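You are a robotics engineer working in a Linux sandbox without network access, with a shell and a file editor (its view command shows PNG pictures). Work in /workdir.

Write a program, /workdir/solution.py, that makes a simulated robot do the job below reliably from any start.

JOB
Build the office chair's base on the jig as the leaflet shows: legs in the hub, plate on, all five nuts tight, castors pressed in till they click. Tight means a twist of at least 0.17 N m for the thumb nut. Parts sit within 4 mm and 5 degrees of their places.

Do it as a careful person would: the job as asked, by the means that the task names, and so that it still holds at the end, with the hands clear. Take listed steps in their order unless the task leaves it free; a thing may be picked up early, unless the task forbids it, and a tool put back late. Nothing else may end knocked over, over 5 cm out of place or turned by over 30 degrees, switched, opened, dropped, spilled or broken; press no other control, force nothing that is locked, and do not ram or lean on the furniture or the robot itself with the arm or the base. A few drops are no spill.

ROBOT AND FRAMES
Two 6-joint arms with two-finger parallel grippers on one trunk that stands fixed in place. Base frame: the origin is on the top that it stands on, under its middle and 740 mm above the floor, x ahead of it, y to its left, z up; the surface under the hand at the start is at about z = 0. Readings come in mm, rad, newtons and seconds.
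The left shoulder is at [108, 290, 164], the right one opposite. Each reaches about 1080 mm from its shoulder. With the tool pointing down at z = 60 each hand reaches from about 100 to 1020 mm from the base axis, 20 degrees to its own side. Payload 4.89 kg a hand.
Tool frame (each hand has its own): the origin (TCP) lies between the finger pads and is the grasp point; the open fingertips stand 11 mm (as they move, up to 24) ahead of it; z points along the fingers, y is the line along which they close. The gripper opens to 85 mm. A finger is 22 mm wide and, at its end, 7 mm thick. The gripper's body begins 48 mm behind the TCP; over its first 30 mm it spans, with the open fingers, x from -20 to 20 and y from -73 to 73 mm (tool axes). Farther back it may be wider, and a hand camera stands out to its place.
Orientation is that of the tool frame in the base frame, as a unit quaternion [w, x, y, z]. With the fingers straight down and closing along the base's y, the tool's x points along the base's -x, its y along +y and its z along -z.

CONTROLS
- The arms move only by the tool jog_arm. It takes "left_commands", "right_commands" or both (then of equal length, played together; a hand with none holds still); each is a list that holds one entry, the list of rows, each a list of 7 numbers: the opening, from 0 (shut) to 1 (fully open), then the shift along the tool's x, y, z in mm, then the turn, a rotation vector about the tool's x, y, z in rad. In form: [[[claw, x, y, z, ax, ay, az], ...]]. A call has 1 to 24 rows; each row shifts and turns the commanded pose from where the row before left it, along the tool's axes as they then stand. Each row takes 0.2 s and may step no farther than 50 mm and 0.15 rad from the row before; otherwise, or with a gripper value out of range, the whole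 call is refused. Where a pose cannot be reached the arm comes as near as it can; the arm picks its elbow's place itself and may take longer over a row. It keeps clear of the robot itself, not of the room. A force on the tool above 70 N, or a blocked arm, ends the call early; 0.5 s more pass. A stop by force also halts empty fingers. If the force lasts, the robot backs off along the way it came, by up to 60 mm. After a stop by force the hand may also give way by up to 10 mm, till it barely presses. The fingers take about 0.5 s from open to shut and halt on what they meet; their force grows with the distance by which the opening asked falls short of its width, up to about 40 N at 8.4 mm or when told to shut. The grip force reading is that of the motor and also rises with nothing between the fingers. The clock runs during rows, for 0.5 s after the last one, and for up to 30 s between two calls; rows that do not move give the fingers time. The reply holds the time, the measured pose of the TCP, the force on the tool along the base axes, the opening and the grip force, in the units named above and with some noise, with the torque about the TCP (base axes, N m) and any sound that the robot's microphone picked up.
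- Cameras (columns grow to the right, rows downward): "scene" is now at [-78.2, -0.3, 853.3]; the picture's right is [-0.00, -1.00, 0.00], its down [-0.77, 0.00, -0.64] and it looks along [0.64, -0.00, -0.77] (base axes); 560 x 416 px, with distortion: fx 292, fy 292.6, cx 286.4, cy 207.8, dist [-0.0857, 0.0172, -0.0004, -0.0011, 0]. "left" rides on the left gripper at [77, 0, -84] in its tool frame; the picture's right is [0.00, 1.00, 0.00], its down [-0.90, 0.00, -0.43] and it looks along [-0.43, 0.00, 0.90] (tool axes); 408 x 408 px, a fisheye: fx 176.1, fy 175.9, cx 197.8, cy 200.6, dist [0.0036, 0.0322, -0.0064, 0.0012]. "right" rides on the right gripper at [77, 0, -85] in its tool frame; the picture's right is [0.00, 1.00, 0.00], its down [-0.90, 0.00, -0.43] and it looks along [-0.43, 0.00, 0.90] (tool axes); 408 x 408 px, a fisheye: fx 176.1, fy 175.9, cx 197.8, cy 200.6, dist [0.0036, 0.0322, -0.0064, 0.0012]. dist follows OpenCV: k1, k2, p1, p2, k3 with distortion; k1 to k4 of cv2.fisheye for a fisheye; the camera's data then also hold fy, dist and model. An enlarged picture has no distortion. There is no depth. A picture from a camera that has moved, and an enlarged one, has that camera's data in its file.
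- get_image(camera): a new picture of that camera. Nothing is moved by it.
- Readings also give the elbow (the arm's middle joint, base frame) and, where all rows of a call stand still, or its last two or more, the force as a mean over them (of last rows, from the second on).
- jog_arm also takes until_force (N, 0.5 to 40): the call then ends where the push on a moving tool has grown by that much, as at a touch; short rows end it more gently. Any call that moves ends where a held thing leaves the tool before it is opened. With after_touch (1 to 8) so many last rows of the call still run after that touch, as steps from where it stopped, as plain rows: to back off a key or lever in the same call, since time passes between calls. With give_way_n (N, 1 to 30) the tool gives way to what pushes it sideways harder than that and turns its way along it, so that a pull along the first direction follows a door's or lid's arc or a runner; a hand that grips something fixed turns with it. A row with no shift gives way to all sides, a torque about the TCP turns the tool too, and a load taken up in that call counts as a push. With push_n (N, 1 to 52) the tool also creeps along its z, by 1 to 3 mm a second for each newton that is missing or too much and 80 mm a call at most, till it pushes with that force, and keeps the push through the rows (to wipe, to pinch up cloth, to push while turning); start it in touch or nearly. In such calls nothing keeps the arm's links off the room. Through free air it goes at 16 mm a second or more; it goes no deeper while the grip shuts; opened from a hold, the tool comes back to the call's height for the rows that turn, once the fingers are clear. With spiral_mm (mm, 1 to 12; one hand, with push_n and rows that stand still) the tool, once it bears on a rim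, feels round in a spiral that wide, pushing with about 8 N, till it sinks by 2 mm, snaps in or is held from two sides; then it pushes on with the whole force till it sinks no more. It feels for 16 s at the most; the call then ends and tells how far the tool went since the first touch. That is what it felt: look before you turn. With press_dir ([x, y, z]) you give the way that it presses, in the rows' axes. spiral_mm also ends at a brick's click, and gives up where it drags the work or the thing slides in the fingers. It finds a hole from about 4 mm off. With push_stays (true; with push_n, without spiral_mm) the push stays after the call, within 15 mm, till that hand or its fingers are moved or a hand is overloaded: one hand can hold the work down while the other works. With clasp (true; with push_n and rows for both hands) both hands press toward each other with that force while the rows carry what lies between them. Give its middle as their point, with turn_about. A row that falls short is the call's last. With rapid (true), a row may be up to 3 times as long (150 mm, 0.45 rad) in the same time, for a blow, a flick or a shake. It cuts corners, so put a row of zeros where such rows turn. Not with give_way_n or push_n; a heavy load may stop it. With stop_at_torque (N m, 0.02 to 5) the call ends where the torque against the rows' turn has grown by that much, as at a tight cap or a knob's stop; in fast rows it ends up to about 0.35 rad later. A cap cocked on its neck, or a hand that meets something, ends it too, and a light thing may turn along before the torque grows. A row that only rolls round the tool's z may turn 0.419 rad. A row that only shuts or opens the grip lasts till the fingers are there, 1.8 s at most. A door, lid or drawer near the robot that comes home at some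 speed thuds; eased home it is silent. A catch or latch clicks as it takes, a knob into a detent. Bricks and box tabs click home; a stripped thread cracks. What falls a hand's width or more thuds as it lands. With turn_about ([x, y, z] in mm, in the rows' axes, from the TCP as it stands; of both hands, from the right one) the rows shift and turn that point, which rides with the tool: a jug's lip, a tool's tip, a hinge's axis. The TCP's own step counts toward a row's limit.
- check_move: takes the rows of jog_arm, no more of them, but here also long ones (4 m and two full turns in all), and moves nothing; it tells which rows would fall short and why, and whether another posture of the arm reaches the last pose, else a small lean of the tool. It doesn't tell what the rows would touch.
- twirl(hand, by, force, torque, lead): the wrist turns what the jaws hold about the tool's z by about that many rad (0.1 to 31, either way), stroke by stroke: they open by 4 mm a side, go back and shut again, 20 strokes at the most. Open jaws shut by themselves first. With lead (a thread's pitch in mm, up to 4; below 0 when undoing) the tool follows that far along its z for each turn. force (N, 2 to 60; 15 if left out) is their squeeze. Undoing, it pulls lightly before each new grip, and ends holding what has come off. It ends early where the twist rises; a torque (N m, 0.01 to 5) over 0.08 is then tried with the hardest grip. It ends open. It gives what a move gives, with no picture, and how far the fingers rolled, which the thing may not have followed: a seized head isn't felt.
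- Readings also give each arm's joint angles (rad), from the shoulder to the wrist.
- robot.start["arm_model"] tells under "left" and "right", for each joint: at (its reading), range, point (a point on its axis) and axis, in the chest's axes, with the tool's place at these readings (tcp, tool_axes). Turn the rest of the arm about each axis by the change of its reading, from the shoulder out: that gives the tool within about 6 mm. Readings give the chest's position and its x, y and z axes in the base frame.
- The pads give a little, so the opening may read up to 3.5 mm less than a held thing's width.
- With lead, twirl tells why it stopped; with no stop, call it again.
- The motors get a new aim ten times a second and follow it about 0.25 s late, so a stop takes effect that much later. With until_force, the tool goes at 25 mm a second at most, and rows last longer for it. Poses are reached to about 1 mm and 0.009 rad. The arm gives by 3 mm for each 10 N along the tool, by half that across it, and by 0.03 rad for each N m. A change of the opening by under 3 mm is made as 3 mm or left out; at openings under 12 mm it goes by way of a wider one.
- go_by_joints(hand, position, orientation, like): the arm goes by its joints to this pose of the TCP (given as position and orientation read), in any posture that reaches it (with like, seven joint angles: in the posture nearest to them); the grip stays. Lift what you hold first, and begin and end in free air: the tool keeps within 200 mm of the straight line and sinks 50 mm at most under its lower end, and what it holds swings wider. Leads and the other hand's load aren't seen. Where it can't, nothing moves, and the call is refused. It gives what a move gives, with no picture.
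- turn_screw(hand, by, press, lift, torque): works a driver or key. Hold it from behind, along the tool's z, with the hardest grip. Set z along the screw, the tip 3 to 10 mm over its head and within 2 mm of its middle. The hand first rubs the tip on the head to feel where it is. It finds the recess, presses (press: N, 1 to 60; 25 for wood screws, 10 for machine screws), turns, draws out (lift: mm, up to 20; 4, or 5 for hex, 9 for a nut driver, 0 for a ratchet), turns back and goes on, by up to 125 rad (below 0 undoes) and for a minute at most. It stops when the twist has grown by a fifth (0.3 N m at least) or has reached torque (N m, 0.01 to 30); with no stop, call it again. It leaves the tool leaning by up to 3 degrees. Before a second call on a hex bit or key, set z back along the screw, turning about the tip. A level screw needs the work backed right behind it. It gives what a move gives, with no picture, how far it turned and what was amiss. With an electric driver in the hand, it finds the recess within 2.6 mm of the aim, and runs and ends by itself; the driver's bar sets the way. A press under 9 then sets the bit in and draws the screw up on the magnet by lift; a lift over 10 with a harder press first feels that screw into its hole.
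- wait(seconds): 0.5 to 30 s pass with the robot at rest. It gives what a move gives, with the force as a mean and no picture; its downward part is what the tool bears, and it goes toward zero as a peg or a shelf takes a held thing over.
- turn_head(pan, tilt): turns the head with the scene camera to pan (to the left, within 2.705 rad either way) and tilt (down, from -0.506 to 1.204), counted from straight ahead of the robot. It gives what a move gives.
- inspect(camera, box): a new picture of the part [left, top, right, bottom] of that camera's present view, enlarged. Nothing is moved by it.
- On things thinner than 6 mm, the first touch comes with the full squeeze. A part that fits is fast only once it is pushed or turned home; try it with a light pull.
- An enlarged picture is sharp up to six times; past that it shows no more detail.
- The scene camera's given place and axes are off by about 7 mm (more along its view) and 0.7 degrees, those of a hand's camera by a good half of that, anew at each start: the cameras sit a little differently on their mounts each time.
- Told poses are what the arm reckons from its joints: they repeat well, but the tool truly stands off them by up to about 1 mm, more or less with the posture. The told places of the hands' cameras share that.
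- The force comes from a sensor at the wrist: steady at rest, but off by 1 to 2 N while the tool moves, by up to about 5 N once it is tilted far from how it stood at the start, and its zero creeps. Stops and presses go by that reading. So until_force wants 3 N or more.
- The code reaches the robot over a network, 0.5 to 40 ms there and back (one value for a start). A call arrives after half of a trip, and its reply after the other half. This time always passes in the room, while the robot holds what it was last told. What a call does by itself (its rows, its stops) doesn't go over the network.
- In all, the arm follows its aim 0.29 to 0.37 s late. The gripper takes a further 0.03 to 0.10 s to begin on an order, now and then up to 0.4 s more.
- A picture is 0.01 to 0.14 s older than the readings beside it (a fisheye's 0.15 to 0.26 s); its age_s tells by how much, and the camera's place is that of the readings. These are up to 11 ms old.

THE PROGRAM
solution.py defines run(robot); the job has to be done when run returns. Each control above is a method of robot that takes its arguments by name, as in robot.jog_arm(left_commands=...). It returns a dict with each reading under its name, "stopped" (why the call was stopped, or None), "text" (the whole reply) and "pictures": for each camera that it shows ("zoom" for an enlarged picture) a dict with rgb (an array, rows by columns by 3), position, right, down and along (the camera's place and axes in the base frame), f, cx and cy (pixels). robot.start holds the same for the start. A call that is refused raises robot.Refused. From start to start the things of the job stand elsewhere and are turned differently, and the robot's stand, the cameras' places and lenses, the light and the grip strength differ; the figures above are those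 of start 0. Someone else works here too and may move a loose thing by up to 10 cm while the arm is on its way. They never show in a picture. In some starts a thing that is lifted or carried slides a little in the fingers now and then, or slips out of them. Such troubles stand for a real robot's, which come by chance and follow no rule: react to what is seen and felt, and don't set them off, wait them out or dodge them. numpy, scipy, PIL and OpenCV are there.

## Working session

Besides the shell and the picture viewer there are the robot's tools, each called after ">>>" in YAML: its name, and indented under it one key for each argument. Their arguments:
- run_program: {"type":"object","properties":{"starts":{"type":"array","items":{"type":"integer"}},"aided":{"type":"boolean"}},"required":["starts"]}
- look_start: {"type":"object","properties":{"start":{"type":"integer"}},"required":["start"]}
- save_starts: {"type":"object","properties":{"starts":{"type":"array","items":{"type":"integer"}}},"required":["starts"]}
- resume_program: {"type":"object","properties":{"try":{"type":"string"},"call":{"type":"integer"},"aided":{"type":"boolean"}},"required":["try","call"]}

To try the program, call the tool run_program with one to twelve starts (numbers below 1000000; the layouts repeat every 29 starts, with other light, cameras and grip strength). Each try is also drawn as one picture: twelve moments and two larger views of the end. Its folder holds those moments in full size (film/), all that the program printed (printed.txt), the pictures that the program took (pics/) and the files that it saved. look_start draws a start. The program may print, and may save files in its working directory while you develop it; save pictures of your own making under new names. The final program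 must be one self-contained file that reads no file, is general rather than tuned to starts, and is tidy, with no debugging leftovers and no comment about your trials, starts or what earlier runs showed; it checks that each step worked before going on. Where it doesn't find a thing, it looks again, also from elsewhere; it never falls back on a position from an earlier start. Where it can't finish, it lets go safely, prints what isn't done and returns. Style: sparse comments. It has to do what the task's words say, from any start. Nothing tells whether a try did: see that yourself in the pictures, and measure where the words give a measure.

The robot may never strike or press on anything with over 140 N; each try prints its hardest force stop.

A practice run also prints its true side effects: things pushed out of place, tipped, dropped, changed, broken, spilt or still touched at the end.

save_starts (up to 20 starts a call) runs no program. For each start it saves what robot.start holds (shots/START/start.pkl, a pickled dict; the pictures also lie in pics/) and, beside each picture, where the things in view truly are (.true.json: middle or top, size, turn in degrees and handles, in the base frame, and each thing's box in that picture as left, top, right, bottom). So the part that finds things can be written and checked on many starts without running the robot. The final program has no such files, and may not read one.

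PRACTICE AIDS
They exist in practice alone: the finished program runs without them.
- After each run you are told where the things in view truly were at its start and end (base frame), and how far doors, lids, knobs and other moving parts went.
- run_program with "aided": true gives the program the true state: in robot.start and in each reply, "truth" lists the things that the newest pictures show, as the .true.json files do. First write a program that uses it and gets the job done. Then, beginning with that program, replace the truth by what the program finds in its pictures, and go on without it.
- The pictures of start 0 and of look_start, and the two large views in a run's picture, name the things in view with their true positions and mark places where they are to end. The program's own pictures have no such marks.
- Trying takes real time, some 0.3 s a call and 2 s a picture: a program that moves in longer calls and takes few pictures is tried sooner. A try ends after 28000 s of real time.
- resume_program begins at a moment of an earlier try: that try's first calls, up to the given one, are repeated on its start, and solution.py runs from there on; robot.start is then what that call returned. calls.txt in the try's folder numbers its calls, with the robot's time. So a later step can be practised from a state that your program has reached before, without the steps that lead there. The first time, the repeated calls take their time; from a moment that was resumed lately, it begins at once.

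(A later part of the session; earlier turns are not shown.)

```bash
cd /workdir/dev; wc -l src/*.py *.py; cat src/a_geometry.py src/b_shapes.py src/c_models.py
```

```text
   79 src/a_geometry.py
  101 src/b_shapes.py
  127 src/c_models.py
  198 src/d_vision.py
  246 src/e_arm.py
  198 src/f_bench.py
   62 src/g_grasps.py
   64 src/h_job.py
   10 build.py
   82 cal.py
   13 e1.py
   34 e2.py
   10 e3.py
   24 e4.py
   19 f1.py
   17 f2.py
   37 f3.py
   36 geo.py
   44 hooks.py
   15 lf.py
   53 lib.py
    5 mk_layouts.py
   16 mont.py
   61 shapes_fit.py
   12 t1.py
   15 t2.py
   19 t3.py
    4 t4.py
   15 t5.py
   12 t6.py
   52 x0.py
 1680 total
"""Builds the office chair's base on the jig: legs, clamp plate, thumb nuts, castors.

Lengths are in mm and poses are 4 x 4 matrices in the robot's base frame. Parts are found by fitting
edge models to the pictures, and every grasp and path is checked against a model of the bench.
"""
import itertools
from collections import namedtuple
from dataclasses import dataclass

import cv2
import numpy as np
from scipy.optimize import least_squares
from scipy.spatial import ConvexHull
from scipy.spatial.transform import Rotation


class Trouble(Exception):
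    """A step did not work."""


# ---------------------------------------------------------------- geometry

def shift(x=0.0, y=0.0, z=0.0):
    pose = np.eye(4)
    pose[:3, 3] = x, y, z
    return pose


def turn(axis, degrees):
    i, j = {"x": (1, 2), "y": (2, 0), "z": (0, 1)}[axis]
    c, s = np.cos(np.radians(degrees)), np.sin(np.radians(degrees))
    pose = np.eye(4)
    pose[i, i], pose[i, j], pose[j, i], pose[j, j] = c, -s, s, c
    return pose


def frame(position, rotation):
    pose = shift(*position)
    pose[:3, :3] = rotation
    return pose


def twist(vector):
    return frame(vector[:3], Rotation.from_rotvec(vector[3:]).as_matrix())


def untwist(pose):
    return np.r_[pose[:3, 3], Rotation.from_matrix(pose[:3, :3]).as_rotvec()]


def carry(pose, points):
    """Points (n, 3) moved by a pose, or by each of a stack of poses."""
    points = np.asarray(points, float)
    moved = points @ np.swapaxes(pose[..., :3, :3], -1, -2)
    return moved + (pose[..., :3, 3] if points.ndim == 1 else pose[..., None, :3, 3])


def unit(vector):
    vector = np.asarray(vector, float)
    return vector / np.maximum(np.linalg.norm(vector, axis=-1, keepdims=True), 1e-9)


def heading(pose):
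    return np.degrees(np.arctan2(pose[1, 0], pose[0, 0]))


def lean(pose):
    return np.degrees(np.arccos(np.clip(pose[..., 2, 2], -1, 1)))


def apart(a, b):
    """Distance and angle in degrees between two poses."""
    step = untwist(inv(a) @ b)
    return np.linalg.norm(step[:3]), np.degrees(np.linalg.norm(step[3:]))


inv = np.linalg.inv
norm = np.linalg.norm
DOWN = turn("y", 180)


# ---------------------------------------------------------------- shapes

def box(x, y, z):
    return np.array(list(itertools.product(x, y, z)), float)


def circle(centre, axis, radius, angles):
    """Points on a circle about a coordinate axis, with their outward directions."""
    k = "xyz".index(axis)
    outward = np.zeros((len(angles), 3))
    outward[:, (k + 1) % 3], outward[:, (k + 2) % 3] = np.cos(np.radians(angles)), np.sin(np.radians(angles))
    return np.asarray(centre, float) + radius * outward, outward


def drum(centre, axis, radius, ends, sides=16):
    along = np.eye(3)["xyz".index(axis)]
    rim = circle(centre, axis, radius, np.arange(sides) * 360 / sides)[0]
    return np.vstack([rim + end * along for end in ends])


class Shape:
    """Convex solids for hiding and clearance, and the edges that show in a picture."""

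    def __init__(self, spacing=4.0):
        self.spacing = spacing
        self.solids, self.tubes = [], []
        self.corners, self.edges = np.zeros((0, 3)), np.zeros((0, 9))

    def solid(self, points):
        hull = ConvexHull(points)
        self.solids.append((np.unique(hull.equations.round(5), axis=0), hull.min_bound, hull.max_bound))
        self.corners = np.vstack([self.corners, hull.points[hull.vertices]])
        self.centre = (self.corners.min(0) + self.corners.max(0)) / 2
        self.radius = norm(self.corners - self.centre, axis=1).max()
        return self

    def _samples(self, a, b):
        count = max(1, round(norm(b - a) / self.spacing))
        points = a + (b - a) * ((np.arange(count) + 0.5) / count)[:, None]
        return np.c_[points, np.tile(unit(b - a), (count, 1)), np.zeros((count, 3))]

    def line(self, *points, bright=(0, 0, 0)):
        """bright points to the lighter side where that is known."""
        points = np.array(points, float)
        rows = np.vstack([self._samples(a, b) for a, b in zip(points, points[1:])])
        rows[:, 6:] = bright
        self.edges = np.vstack([self.edges, rows])

    def ring(self, centre, axis, radius, span=(0, 360), bright=0):
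        """bright is 1 where the outside is known to be the lighter side, -1 for the inside."""
        turns = (span[1] - span[0]) / 360
        count = round(turns * max(12, 2 * np.pi * radius / self.spacing))
        points, outward = circle(centre, axis, radius, span[0] + 360 * turns * (np.arange(count) + 0.5) / count)
        tangents = np.cross(np.eye(3)["xyz".index(axis)], outward)
        self.edges = np.vstack([self.edges, np.c_[points, tangents, bright * outward]])

    def tube(self, a, b, radius):
        self.tubes.append((self._samples(np.array(a, float), np.array(b, float)), radius))

    def skin(self):
        """Points on the surface, as balls of no size."""
        points = np.vstack([self.corners[::1 + len(self.corners) // 60], self.edges[::1 + len(self.edges) // 60, :3]])
        return np.c_[points, np.zeros(len(points))]

    def hides(self, points, eye, skin=0.5):
        rays = eye - points
        hidden = np.zeros(len(points), bool)
        for planes, _, _ in self.solids:
            height = points @ planes[:, :3].T + planes[:, 3] + skin
            rate = rays @ planes[:, :3].T + 1e-9
            crossing = -height / rate
            enter = np.where(rate < 0, crossing, 0).max(1).clip(0)
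            hidden |= enter < np.where(rate > 0, crossing, 1).min(1).clip(None, 1)
        return hidden

    def outline(self, eye):
        """Rows of point, tangent and lighter side for the edges seen from eye, in the shape's frame."""
        rows = [self.edges]
        for samples, radius in self.tubes:
            sight = eye - samples[0, :3]
            sight -= samples[0, 3:6] * (sight @ samples[0, 3:6])
            cosine = min(radius / max(norm(sight), 1e-6), 1.0)
            for side in (-1, 1):
                offset = cosine * unit(sight) + side * np.sqrt(1 - cosine ** 2) * np.cross(samples[0, 3:6], unit(sight))
                rows.append(samples + np.r_[radius * offset, np.zeros(6)])
        rows = np.vstack(rows)
        return rows[~self.hides(rows[:, :3], eye)]

    def distance(self, points, reach):
        """A lower bound of the distance to the surface, below zero inside; looked at up to reach."""
        distance = np.full(len(points), np.inf)
        near = np.flatnonzero(norm(points - self.centre, axis=1) < self.radius + reach)
        for planes, low, high in self.solids:
            outside = norm(np.maximum(low - points[near], points[near] - high).clip(0), axis=1)
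            close = outside < reach[near]
            gap = (points[near[close]] @ planes[:, :3].T + planes[:, 3]).max(1)
            gap = np.where(gap > 0, np.maximum(gap, outside[close]), gap)
            distance[near[close]] = np.minimum(distance[near[close]], gap)
        return distance


# ---------------------------------------------------------------- the parts and the bench

FIFTHS = [turn("z", 72 * k) for k in range(5)]
HUB_TOP = 62.0
STUD = turn("z", 36) @ shift(57.3)
SOCKET = shift(253.1, 0, 20.7)
AXLE = np.array([20.0, 0.0, 35.0])


def leg_shape():
    """In the hub's frame, as mounted along x."""
    shape = Shape(5)
    cuts = [(38.8, 18.5, 0, -39), (75.8, 12, 0, -39), (93.3, 24, 1.9, -29.4), (240.8, 17.75, 13.3, -5.1)]
    for pair in zip(cuts, cuts[1:]):
        shape.solid(np.vstack([box([x], [-half, half], [top, foot]) for x, half, top, foot in pair]))
    socket = SOCKET[:3, 3]
    shape.solid(drum(socket, "z", 17.8, (-25, 0)))
    shape.ring(socket, "z", 17.8)
    shape.ring(socket, "z", 5.6, bright=1)
    shape.tube(socket - (0, 0, 20), socket, 17.8)
    shape.line((38.8, -18.5, 0), (38.8, 18.5, 0))

    def deck(x, y):
        return x, y, np.interp(x, (93.3, 240.8), (1.9, 13.3))

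    for side in (-1, 1):
        shape.line(*[(x, side * half, top) for x, half, top, _ in cuts])
        shape.line(*[(x, side * half, foot) for x, half, _, foot in cuts])
        shape.line((38.8, side * 18.5, 0), (38.8, side * 18.5, -39))
        shape.line(deck(98.2, side * 15), deck(228.3, side * 15), bright=(0, side, 0))
        for near in 98.2 + 33.08 * np.arange(4):
            far = near + 30.88
            shape.line(deck(near, side * 2), deck(near, side * 13), bright=(-1, 0, 0))
            shape.line(deck(far, side * 2), deck(far, side * 13), bright=(1, 0, 0))
    return shape


def plate_shape():
    shape = Shape(5)
    shape.solid(drum((0, 0, 0), "z", 74, (0, 2), 30)).solid(drum((0, 0, 0), "z", 28, (2, 17)))
    shape.ring((0, 0, 2), "z", 74)
    shape.ring((0, 0, 17), "z", 28)
    shape.ring((0, 0, 17), "z", 25)
    for fifth in FIFTHS:
        shape.ring(carry(fifth @ STUD, (0, 0, 2)), "z", 3.5)
    return shape


def nut_shape():
    shape = Shape(2)
    shape.solid(drum((0, 0, 0), "z", 11.4, (9, 21))).solid(drum((0, 0, 0), "z", 7, (0, 9)))
    angles = np.arange(33) * 360 / 32
    lobes = circle((0, 0, 0), "z", 11.35 + 0.65 * np.cos(np.radians(8 * angles))[:, None], angles)[0]
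    for height in (9, 21):
        shape.line(*(lobes + (0, 0, height)))
    shape.ring((0, 0, 0), "z", 7)
    shape.tube((0, 0, 0), (0, 0, 9), 7)
    return shape


def castor_shape():
    """From the collar's seat, z toward the wheels and y along their axle."""
    shape = Shape(3)
    hood = circle(AXLE, "y", 28.5, np.linspace(93, 242, 7))[0]
    for side in (-1, 1):
        across = np.array([0, side, 0])
        shape.solid(np.vstack([drum(AXLE, "y", 25, (12 * side, 17 * side), 20), drum(AXLE, "y", 23.2, (7.4 * side, 24 * side), 20)]))
        shape.ring(AXLE + 24 * across, "y", 23.3, bright=-1)
        shape.ring(AXLE + 24 * across, "y", 17.6, bright=1)
        shape.ring(AXLE + 22 * across, "y", 28.5, (93, 242))
        shape.ring(AXLE + 7.4 * across, "y", 23.1, (-80, 80))
    shape.solid(np.vstack([hood + (0, 22, 0), hood - (0, 22, 0)]))
    for end in hood[[0, -1]]:
        shape.line(end - (0, 22, 0), end + (0, 22, 0))
    shape.solid(drum((0, 0, 0), "z", 5.5, (-22, 0), 10)).solid(drum((0, 0, 0), "z", 8.4, (0, 33), 10))
    shape.tube((0, 0, -19), (0, 0, 0), 5.5)
    shape.tube((0, 0, 2), (0, 0, 33), 8.3)
    for height, radius in ((-22, 3.8), (2, 8.3), (33, 8.3)):
        shape.ring((0, 0, height), "z", radius)
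    return shape


def hub_shape():
    """From the middle of its top."""
    shape = Shape(4)
    shape.solid(drum((0, 0, 0), "z", 74, (-HUB_TOP, -40), 20))
    shape.solid(np.vstack([carry(fifth, box([38.3], [-19.2, 19.2], [-40, 0])) for fifth in FIFTHS]))
    shape.ring((0, 0, -3.8), "z", 23.1)
    for k, fifth in enumerate(FIFTHS):
        shape.line(*carry(fifth, [(72.8, -13.3, 0), (38.3, -19.2, 0), (38.3, 19.2, 0), (72.8, 13.3, 0)]))
        shape.ring((0, 0, 0), "z", 74, (72 * k + 10.4, 72 * k + 61.6))
        wedge = np.vstack([circle((0, 0, 0), "z", 74, np.linspace(10.4, 61.6, 5))[0],
                           circle((0, 0, 0), "z", 42.8, [26.6, 45.4])[0]])
        shape.solid(carry(fifth, np.vstack([wedge, wedge - (0, 0, 40)])))
        shape.solid(carry(fifth @ STUD, drum((0, 0, 0), "z", 3, (0, 10), 6)))
    return shape


def jig_shape():
    """The board, its five blocks and the strip beside it, from the table under the hub."""
    shape = Shape(12)
    shape.solid(np.vstack([carry(fifth, box([-218], [-150, 150], [0, 12])) for fifth in FIFTHS]))
    for fifth in FIFTHS:
        shape.solid(carry(fifth, box([206, 241], [-20, 20], [12, 47])))
        shape.line(*carry(fifth, [(-218, -140, 12), (-218, 140, 12)]))
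    return shape.solid(box([-223, 156], [316, 354], [0, 28.5]))


def leaflet_shape():
    """The leaflet on its stand, from the middle of its lower edge."""
    shape = Shape(14)
    shape.solid(np.vstack([box([0, -3], [-210, 210], [4]), box([-151, -154], [-210, 210], [263])]))
    shape.solid(box([-190, 0], [-210, 210], [0, 4]))
    shape.line((0, -210, 4), (-151, -210, 263), (-151, 210, 263), (0, 210, 4), (0, -210, 4))
    shape.line((-20, -210, 4), (-190, -210, 4), (-190, 210, 4), (-20, 210, 4))
    for side in (-131, 131):
        shape.solid(np.vstack([box([-180, 0], [side - 1, side + 1], [4]), box([-122], [side - 1, side + 1], [205])]))
        shape.line((-40, side + np.sign(side), 4), (-180, side + np.sign(side), 4))
    return shape


LEG, PLATE, NUT, CASTOR = leg_shape(), plate_shape(), nut_shape(), castor_shape()
HUB, JIG, LEAFLET = hub_shape(), jig_shape(), leaflet_shape()
ROOM = Shape().solid(box([-2000, 2000], [-2000, 2000], [-100, 0])).solid(box([-2000, 2000], [-900, -630], [0, 2000]))
MAST = Shape().solid(box([-160, 20], [-60, 60], [0, 950]))
```

```bash
cd /workdir/dev; cat src/d_vision.py src/e_arm.py
```

```text
# ---------------------------------------------------------------- seeing

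@dataclass(eq=False)
class Thing:
    shape: Shape
    pose: np.ndarray
    loose: bool = False

    @property
    def centre(self):
        return carry(self.pose, self.shape.centre)

    def hides(self, points, eye, skin=0.5):
        rays = unit(eye - points)
        near = norm(np.cross(self.centre - points, rays), axis=1) < self.shape.radius + abs(skin)
        local = inv(self.pose)
        near[near] = self.shape.hides(carry(local, points[near]), carry(local, eye), skin)
        return near


class Picture:
    def __init__(self, data, mount, balls):
        """mount corrects the camera's told pose; balls (x, y, z, radius) stand for the robot."""
        self.data, self.mount = data, mount
        self.told = frame(data["position"], np.transpose([data["right"], data["down"], data["along"]]))
        self.balls = balls[norm(balls[:, :3] - self.eye, axis=1) > balls[:, 3] + 15]
        self.tones = np.sqrt(data["rgb"].astype(np.float32) / 255)
        self.blurred = {}

    @property
    def eye(self):
        return (self.told @ self.mount)[:3, 3]

    def project(self, points, nudge=np.eye(4)):
        data, pose = self.data, self.told @ self.mount @ nudge
        x, y, z = np.moveaxis((points - pose[:3, 3]) @ pose[:3, :3], -1, 0)
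        if data.get("model") == "fisheye":
            radius = np.hypot(x, y) + 1e-9
            angle = np.arctan2(radius, z)
            gain = angle * np.polyval([*data["dist"][3::-1], 1], np.minimum(angle, 1.6) ** 2) / radius
        else:
            gain = 1 / np.maximum(z, 1e-3)
            if data.get("model"):
                gain *= np.polyval([*data["dist"][1::-1], 1], np.minimum((x * x + y * y) * gain ** 2, 2))
        return np.stack([data["cx"] + data["f"] * gain * x, data["cy"] + data.get("fy", data["f"]) * gain * y], -1)

    def scale(self, point):
        """Pixels to the millimetre."""
        return self.data["f"] / norm(point - self.eye)

    def frames(self, pixels):
        inside = np.all((pixels > 4) & (pixels < np.array(self.tones.shape[1::-1]) - 5), axis=-1)
        if self.data.get("model") == "fisheye":
            inside &= norm(pixels - (self.data["cx"], self.data["cy"]), axis=-1) < 0.46 * len(self.tones)
        return inside

    def shows(self, points, scenery=(), skin=0.5):
        shown = self.frames(self.project(points))
        rays, toward = points[shown] - self.eye, self.balls[:, :3] - self.eye
        depth = np.clip(unit(rays) @ toward.T, 0, norm(rays, axis=1)[:, None])
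        miss = (toward ** 2).sum(1) - 2 * depth * (unit(rays) @ toward.T) + depth ** 2
        shown[shown] = np.all(miss > (self.balls[:, 3] + 2) ** 2, axis=1)
        for thing in scenery:
            shown[shown] = ~thing.hides(points[shown], self.eye, skin)
        return shown

    def smooth(self, grain):
        """The blurred picture and the noise of a difference across that grain."""
        if grain not in self.blurred:
            image = cv2.GaussianBlur(self.tones, (0, 0), 0.8 * grain)
            noise = np.percentile(norm(image[::3, 2 * grain:] - image[::3, :-2 * grain], axis=2), 30)
            self.blurred[grain] = image, noise
        return self.blurred[grain]

    def edges(self, shape, pose, scenery):
        """The shape's edge rows that this picture should show, in the shape's frame."""
        rows = shape.outline(carry(inv(pose), self.eye))
        return rows[self.shows(carry(pose, rows[:, :3]), scenery)]

    def trace(self, rows, pose):
        """Pixels of edge rows, the direction across each, and whether that is known to be the lighter side."""
        pixels = self.project(carry(pose, rows[:, :3]))
        along = unit(self.project(carry(pose, rows[:, :3] + 0.1 * rows[:, 3:6])) - pixels)
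        across = along[:, ::-1] * (-1, 1)
        lighter = ((self.project(carry(pose, rows[:, :3] + 0.1 * rows[:, 6:])) - pixels) * across).sum(1)
        return pixels, across * np.where(lighter < 0, -1, 1)[:, None], np.any(rows[:, 6:], axis=1)


def sample(image, pixels):
    pixels = pixels.astype(np.float32)
    return cv2.remap(image, pixels[..., 0], pixels[..., 1], cv2.INTER_CUBIC, borderMode=cv2.BORDER_REPLICATE)


def match(picture, rows, pose, window):
    """For each edge row the likeliest edge within window pixels: its place, the way across it and its weight."""
    pixels, across, sided = picture.trace(rows, pose)
    grain = max(1, round(window / 5))
    image, noise = picture.smooth(grain)
    steps = np.arange(-window - grain, window + 1.1 * grain, grain / 4)
    probes = pixels[:, None] + steps[:, None] * across[:, None]
    profile = np.mean([sample(image, probes + k * grain * across[:, None, ::-1] * (-1, 1)) for k in (-2, -1, 0, 1, 2)], axis=0)
    change, steps = profile[:, 8:] - profile[:, :-8], steps[5:-5]
    strength = norm(change, axis=2) * ((change.sum(2) > 0) | ~sided[:, None])
    before, middle, after = strength[:, :-2], strength[:, 1:-1], strength[:, 2:]
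    peaks = (middle - 1.5 * noise - 0.005).clip(0) * (middle >= before) * (middle > after)
    best = np.arange(len(rows)), np.argmax(np.sqrt(peaks) * np.exp(-(steps / window) ** 2), axis=1)
    vertex = (before - after)[best] / np.minimum(2 * (before - 2 * middle + after)[best], -1e-6)
    offset = steps[best[1]] + grain / 4 * vertex.clip(-1, 1)
    return pixels + offset[:, None] * across, across, (peaks[best] / 0.03).clip(0, 1)


Fit = namedtuple("Fit", "pose share evidence")


def likeliest(fits):
    return max(fits, key=lambda found: found.evidence)


def fit(shape, pose, pictures, slack, windows=(5, 3, 1.5, 0.8), scenery=(), pivot=None, mount_slack=None):
    """Lays the shape's edges onto the pictures; gives the pose and how well the edges are met.

    slack is how far the pose may be off about the pivot (mm and degrees). With mount_slack the pictures' mount
    is corrected as well.
    """
    pivot = shift(*carry(pose, shape.centre)) if pivot is None else pivot
    slack = np.r_[slack, [] if mount_slack is None else mount_slack]
    slack = np.where(np.arange(len(slack)) % 6 < 3, slack, np.radians(slack))
    numbers, start = np.zeros(len(slack)), inv(pivot) @ pose

    def misses(numbers):
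        now = pivot @ twist(numbers[:6] * slack[:6]) @ start
        nudge = np.eye(4) if mount_slack is None else twist(numbers[6:] * slack[6:])
        return np.concatenate([((picture.project(carry(now, rows[:, :3]), nudge) - found) * across).sum(1)
                               for picture, rows, found, across, _, _ in views])

    for window in windows:
        views = []
        for picture in pictures:
            rows = picture.edges(shape, pose, scenery)
            if len(rows) >= 12:
                scale = picture.scale(pivot[:3, 3])
                width = max(2.0, window * scale)
                views.append((picture, rows, *match(picture, rows, pose, width),
                              np.tile([width, 0.3 + 0.15 * scale, min(1.0, 30 / len(rows))], (len(rows), 1))))
        if not views:
            return Fit(pose, 0.0, -np.inf)
        weights = np.concatenate([view[4] for view in views])
        width, error, share = np.vstack([view[5] for view in views]).T
        for _ in range(3):
            miss = misses(numbers)
            slopes = np.transpose([(misses(numbers + 1e-3 * step) - miss) / 1e-3 for step in np.eye(len(slack))])
            trust = weights * share / error ** 2 / (1 + (3 * miss / width) ** 2)
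            numbers -= np.linalg.solve(slopes.T * trust @ slopes + np.eye(len(slack)), slopes.T * trust @ miss + numbers)
        pose = pivot @ twist(numbers[:6] * slack[:6]) @ start
        if mount_slack is not None:
            for picture in pictures:
                picture.mount = picture.mount @ twist(numbers[6:] * slack[6:])
            miss, numbers[6:] = misses(np.r_[numbers[:6], np.zeros(6)]), 0
        else:
            miss = misses(numbers)
    met = np.sqrt(weights) * (abs(miss) < 2 * error)
    return Fit(pose, float(met.mean()), float((met - 0.45).sum() - (numbers ** 2).sum()))


def search(shape, poses, pictures, span, step, scenery=(), count=4):
    """The best few of these poses, each tried at level offsets of up to span."""
    ticks = np.arange(-span, span + step / 2, step)
    offsets = box(ticks, ticks, [0])
    scores, counts = np.zeros((len(poses), len(offsets))), np.zeros((len(poses), len(offsets)))
    ways = circle((0, 0, 0), "z", 1, np.arange(16) * 22.5)[1][:, :2].astype(np.float32)
    for picture in pictures:
        reach = max(1, round(0.7 * step * picture.scale(carry(poses[0], shape.centre))))
        image, noise = picture.smooth(max(1, reach // 3))
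        slope = np.stack([cv2.Sobel(image.sum(2), cv2.CV_32F, *order) for order in ((1, 0), (0, 1))], -1) * max(1, reach // 3) / 7
        size = norm(slope, axis=2, keepdims=True) + 1e-6
        answer = np.sqrt(((size - 2 * noise - 0.005) / 0.1).clip(0, 1)) * (slope @ ways.T / size).clip(0) ** 8
        answer = cv2.dilate(answer, cv2.getStructuringElement(cv2.MORPH_ELLIPSE, (2 * reach + 1,) * 2))
        answer = np.dstack([answer, np.maximum(answer, np.roll(answer, 8, axis=2))]) - 0.7 * answer.mean(2, keepdims=True)
        for k, pose in enumerate(poses):
            rows = picture.edges(shape, pose, scenery) if span < shape.radius / 2 else shape.outline(carry(inv(pose), picture.eye))
            rows = rows[::1 + len(rows) // 150]
            _, across, sided = picture.trace(rows, pose)
            pixels = picture.project(carry(pose, rows[:, :3]) + offsets[:, None]).round()
            inside = picture.frames(pixels)
            u, v = np.moveaxis((pixels * inside[..., None]).astype(int), -1, 0)
            scores[k] += (answer[v, u, np.argmax(across @ ways.T, axis=1) + 16 * ~sided] * inside).sum(1)
            counts[k] += inside.sum(1)
    scores /= counts + 0.2 * counts.max() + 1
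    best = []
    for index in np.argsort(-scores, axis=None)[:400]:
        k, j = divmod(index, len(offsets))
        pose = shift(*offsets[j]) @ poses[k]
        if len(best) < count and all(norm(carry(pose, shape.corners) - carry(other, shape.corners), axis=1).max() > 3 * step
                                     for other in best):
            best.append(pose)
    return best


# ---------------------------------------------------------------- the arms

TOOL_LENGTH = 242.0
JOINT_LOW = np.array([-2.2, -1.2, 0.3, 0.25, 0.4, -2.95])
JOINT_HIGH = np.array([1.5, 1.7, 2.65, 2.9, np.pi - 0.4, 2.95])
HOME = (-0.05, -0.35, 1.75, 1.4, np.pi / 2, 0)
CAMERA = frame((77, 0, -84.5), [[0, -0.9026, -0.4305], [1, 0, 0], [0, -0.4305, 0.9026]])


def fingertip(width):
    """How far the fingertips stand ahead of the TCP at an opening."""
    return np.sqrt(57.15 ** 2 - (width / 2 - 4.9) ** 2) - 32


def hand_balls(width):
    """The gripper and its camera as balls (x, y, z, radius) in the tool frame."""
    half, tip = width / 2, fingertip(width)
    finger = [(x, half + 3.7, tip - z, 3.7) for x in (-7.5, 0, 7.5) for z in (3.5, 10, 17, 24, 31)]
    finger += [(x, half + y, tip - z, r) for x in (-6, 6) for y, z, r in ((10, 38, 8), (17, 45, 9), (24, 52, 10))]
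    finger += [(0, 0.55 * half + 30, tip - 72, 21), (0, 0.3 * half + 12, -68, 21), (0, 42, -92, 24)]
    body = [(0, 0, -105, 42), (0, 0, -145, 46), (0, 0, -190, 46), (80, 0, -100, 28), (55, 0, -130, 28), (-55, 0, -140, 32)]
    return np.vstack([finger, np.array(finger) * (1, -1, 1, 1), body])


def spin(axis, angles):
    return Rotation.from_rotvec(np.outer(angles, np.eye(3)["xyz".index(axis)])).as_matrix()


class Linkage:
    """One arm's kinematics. The left arm is the mirror image of the right."""

    def __init__(self, side):
        self.mirror = np.diag([1.0, -1.0 if side == "left" else 1.0, 1.0, 1.0])
        self.shoulder = np.array([60.0, -420.0, 164.0])

    def _points(self, q):
        def out(angle, length):
            return length * np.c_[np.sin(angle), 0 * angle, np.cos(angle)]
        elbow = out(q[:, 1], 425)
        wrist = elbow + out(q[:, 1] + q[:, 2], 392)
        return elbow, wrist, wrist + out(q[:, 1] + q[:, 2] - q[:, 3] + np.pi / 2, 100) + (0, 134, 0)

    def forward(self, q):
        swing = spin("z", q[:, 0])
        poses = np.tile(np.eye(4), (len(q), 1, 1))
        poses[:, :3, :3] = (swing @ spin("y", q[:, 1] + q[:, 2] - q[:, 3]) @ spin("x", np.pi / 2 - q[:, 4])
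                            @ DOWN[:3, :3] @ spin("z", q[:, 5]))
        poses[:, :3, 3] = self.shoulder + (swing @ self._points(q)[2][..., None])[..., 0] + TOOL_LENGTH * poses[:, :3, 2]
        return self.mirror @ poses @ self.mirror

    def solve(self, poses):
        """Joint angles for a stack of tool poses, and which of them lie within the joints' ranges."""
        poses = self.mirror @ poses @ self.mirror
        x, y, z = (poses[:, :3, 3] - TOOL_LENGTH * poses[:, :3, 2] - self.shoulder).T
        radius = np.maximum(np.hypot(x, y), 135)
        q1 = np.arctan2(y, x) - np.arcsin(134 / radius)
        local = spin("z", -q1) @ poses[:, :3, :3]
        pitch, roll = np.arctan2(-local[:, 0, 2], -local[:, 2, 2]), np.arcsin(np.clip(-local[:, 1, 2], -1, 1))
        out, up = np.sqrt(radius ** 2 - 134 ** 2) - 100 * np.cos(pitch), z + 100 * np.sin(pitch)
        q3 = np.arccos(np.clip((out ** 2 + up ** 2 - 425 ** 2 - 392 ** 2) / (2 * 425 * 392), -1, 1))
        q2 = np.arctan2(out, up) - np.arctan2(392 * np.sin(q3), 425 + 392 * np.cos(q3))
        rest = DOWN[:3, :3] @ spin("x", roll) @ spin("y", -pitch) @ local
        q = np.c_[q1, q2, q3, q2 + q3 - pitch, np.pi / 2 + roll, np.arctan2(rest[:, 1, 0], rest[:, 0, 0])]
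        return q, np.all((q > JOINT_LOW) & (q < JOINT_HIGH), axis=1)

    def balls(self, q):
        """The links as balls (x, y, z, radius), for a stack of joint angles."""
        elbow, wrist, hand = self._points(q)
        y = np.array([0, 1, 0])
        links = [(k * elbow + 138 * y, 52) for k in np.linspace(0.3, 0.9, 9)]
        links += [(elbow + k * y, 60) for k in (20, 85, 150)]
        links += [(elbow + k * (wrist - elbow) + 7 * y, 42) for k in np.linspace(0.15, 0.9, 7)]
        links += [(wrist + k * y, 46) for k in (-10, 60, 134)] + [(hand, 50), (1.5 * hand - 0.5 * (wrist + 134 * y), 42)]
        centres = np.stack([centre for centre, _ in links], 1) @ np.swapaxes(spin("z", q[:, 0]), 1, 2) + self.shoulder
        return np.dstack([carry(self.mirror, centres), np.tile([radius for _, radius in links], (len(q), 1))])


def placed(pose, balls):
    centres = carry(pose, balls[:, :3])
    return np.concatenate([centres, np.broadcast_to(balls[:, 3:], (*centres.shape[:-1], 1))], -1)


def gap(balls, things, most=25.0):
    """How far each ball is from the nearest thing, up to most."""
    gaps = np.full(len(balls), most)
    for thing in things:
        near = np.flatnonzero(norm(balls[:, :3] - thing.centre, axis=1) < thing.shape.radius + balls[:, 3] + most)
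        if len(near):
            distance = thing.shape.distance(carry(inv(thing.pose), balls[near, :3]), balls[near, 3] + most)
            gaps[near] = np.minimum(gaps[near], distance - balls[near, 3])
    return gaps


def between(a, b, shares):
    step = untwist(inv(a) @ b)
    return np.array([a @ twist(share * step) for share in shares])


class Arm(Linkage):
    """Moves one arm, and knows what it holds."""

    def __init__(self, bench, side):
        super().__init__(side)
        self.bench, self.side = bench, side
        self.aim, self.claw = self.pose, 1.0
        self.mount = np.eye(4)
        self.load, self.hold = None, None

    def read(self, name):
        return self.bench.reading[f"{self.side}_{name}"]

    @property
    def pose(self):
        w, x, y, z = self.read("orientation")
        return frame(self.read("position"), Rotation.from_quat([x, y, z, w]).as_matrix())

    @property
    def joints(self):
        return np.delete(self.read("joint angles"), 2)

    @property
    def width(self):
        return float(np.clip(self.read("gripper_width"), 0, 85))

    @property
    def other(self):
        return next(arm for arm in self.bench.arms if arm is not self)

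    def body(self):
        return np.vstack([self.balls(self.joints[None])[0], placed(self.pose, hand_balls(self.width))])

    def clearance(self, poses, width, things, load=None, most=25.0):
        """The least gap at each tool pose, up to most; minus infinity where it is out of reach."""
        q, reached = self.solve(poses)
        hand = hand_balls(width) if load is None else np.vstack([hand_balls(width), load])
        balls = np.concatenate([self.balls(q[reached]) + (0, 0, 0, 8), placed(poses[reached], hand)], 1)
        gaps = np.full(len(poses), -np.inf)
        gaps[reached] = gap(balls.reshape(-1, 4), things, most).reshape(balls.shape[:2]).min(1)
        return gaps

    def jog(self, poses, rest=0, **options):
        """Plays one row to each pose and then some rows at rest; gives the reason if it was stopped."""
        poses = [self.aim, *poses]
        poses += [poses[-1]] * rest
        rows = [[self.claw, *map(float, untwist(inv(a) @ b))] for a, b in zip(poses, poses[1:])]
        for first in range(0, len(rows), 24):
            stopped = self.bench.call("jog_arm", **{f"{self.side}_commands": [rows[first:first + 24]]}, **options)["stopped"]
            if stopped:
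                break
        distance, angle = apart(poses[-1], self.pose)
        self.aim = self.pose if stopped or "push_n" in options or distance > 3 or angle > 1.2 else poses[-1]
        return stopped

    def line(self, goal, stride=20.0, rest=0, **options):
        distance, angle = apart(self.aim, goal)
        count = int(max(distance / stride, angle / 5)) + 1
        return self.jog(between(self.aim, goal, np.arange(1, count + 1) / count), rest, **options)

    def grip(self, width):
        self.claw = float(np.clip(width / 85, 0, 1))
        self.jog([], rest=1)

    def route(self, goal):
        """Tool poses for a clear way to the goal."""
        things = [thing for thing in self.bench.things if thing is not self.load]
        load = None if self.load is None else placed(self.hold, self.load.shape.skin())
        width = max(self.width, 85 * self.claw)
        start, end = self.solve(np.array([self.aim, goal]))[0]
        raise_arm = np.array([0, -1, 0, -1, 0, 0])
        ways = [[start + a * raise_arm, end + b * raise_arm] for a, b in sorted(
            itertools.product((0, 0.08, 0.18, 0.32, 0.5), repeat=2), key=sum)]
        chance = np.random.default_rng(0)
        ways += [[start + 0.1 * raise_arm, (start + end) / 2 + 0.3 * raise_arm + chance.normal(0, 0.35, 6), end + 0.1 * raise_arm]
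                 for _ in range(40)]
        best, best_score = None, -np.inf
        for way in ways:
            rows = [self._stretch(a, b) for a, b in zip([start, *way], [*way, end]) if abs(a - b).max() > 1e-6]
            dense = self.forward(np.vstack([start[None], *[fine for fine, _ in rows]]))
            gaps = self.clearance(dense, width, things, load)
            gone = np.r_[0, np.cumsum(norm(np.diff(dense[:, :3, 3], axis=0), axis=1))]
            wanted = np.minimum(18, np.minimum(gaps[0] + 0.15 * gone, gaps[-1] + 0.15 * (gone[-1] - gone)) - 1)
            score = np.min(gaps - wanted) if gaps.min() >= min(gaps[0], gaps[-1], 6) - 2 and gaps.min() > -np.inf else -np.inf
            if score > best_score:
                best, best_score = [pose for _, coarse in rows for pose in self.forward(coarse)], score
            if score >= 0:
                break
        if best is None:
            raise Trouble(f"the {self.side} arm has no clear way")
        return best

    def _stretch(self, a, b):
        """Joint angles from a to b: close together for checking, and one to a row, eased at both ends."""
        poses = self.forward(np.linspace(a, b, 21))
        steps = np.array([apart(first, second) for first, second in zip(poses, poses[1:])]).max(0) * 20
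        size = max(steps[0] / (32 if self.load else 42), steps[1] / 7.5, abs(a - b).max() / 0.16)
        count = int(size) + 3
        pace = np.minimum(1, np.minimum(np.arange(count) + 1, count - np.arange(count)) / 2.5)
        return np.linspace(a, b, int(3 * size) + 3)[1:], a + np.outer(np.cumsum(pace) / pace.sum(), b - a)

    def travel(self, goal):
        """Through free air to the goal, and to rest there."""
        self.other.make_way()
        stopped = self.jog(self.route(goal), rest=2)
        if not stopped and apart(self.aim, goal)[0] > 0.5:
            stopped = self.line(goal, rest=2)
        if stopped:
            raise Trouble(f"the {self.side} arm was stopped: {stopped}")

    def make_way(self):
        home = self.forward(np.array([HOME]))[0]
        if apart(self.pose, home)[0] > 30 and self.jog(self.route(home)):
            raise Trouble(f"the {self.side} arm could not make way")

    def regard(self, point, distance, tilt=0, unlike=None):
        """Brings the camera this far from the point, at about this tilt, and from another side than unlike."""
        views = [(a, t, r, d) for t in (0, 15, 30, 45) for a in range(0, 360 if t else 1, 45)
                 for r in range(0, 360, 45) for d in (1, 1.3, 1.7)]
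        poses = np.array([shift(*point) @ turn("z", a) @ turn("y", t) @ turn("z", r) @ DOWN @ shift(-77, 0, 84.5 - d * distance)
                          for a, t, r, d in views])
        eyes = carry(poses, CAMERA[:3, 3])
        tilts, distances = np.array(views)[:, [1, 3]].T
        costs = norm((self.solve(poses)[0] - self.joints) * (2, 2, 2, 1, 1, 0.6), axis=1) + abs(tilts - tilt) / 12 + 6 * distances
        if unlike is not None:
            costs += 100 * (unit(eyes - point) @ unit(unlike - point) > np.cos(np.radians(24)))
        costs[self.clearance(poses, 85, self.bench.things) < 12] = np.inf
        for k in np.argsort(costs)[:np.sum(costs < np.inf)]:
            if not any(thing.hides(point[None] + (0, 0, 25), eyes[k])[0] for thing in self.bench.things if thing.shape is LEAFLET):
                self.claw = 1.0
                return self.travel(poses[k])
        raise Trouble(f"the {self.side} camera cannot be brought there")

    def picture(self, point=None, radius=0.0):
        """The hand camera's whole view, or the part around a point, enlarged."""
        if point is None:
            data = self.bench.call("get_image", camera=self.side)["pictures"][self.side]
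        else:
            lens = self.bench.lenses[self.side]
            x, y, z = carry(inv(self.pose @ CAMERA @ self.mount), point)
            middle = (lens["cx"], lens["cy"]) + lens["f"] * np.arctan2(np.hypot(x, y), z) * unit([x, y])
            half = np.clip(lens["f"] * np.arctan(radius / norm([x, y, z])), 34, 130)
            middle = middle.clip(half, len(lens["rgb"]) - half)
            corners = [int(value) for value in np.r_[middle - half, middle + half]]
            data = self.bench.call("inspect", camera=self.side, box=corners)["pictures"]["zoom"]
        return Picture(data, self.mount, self.bench.body())
```

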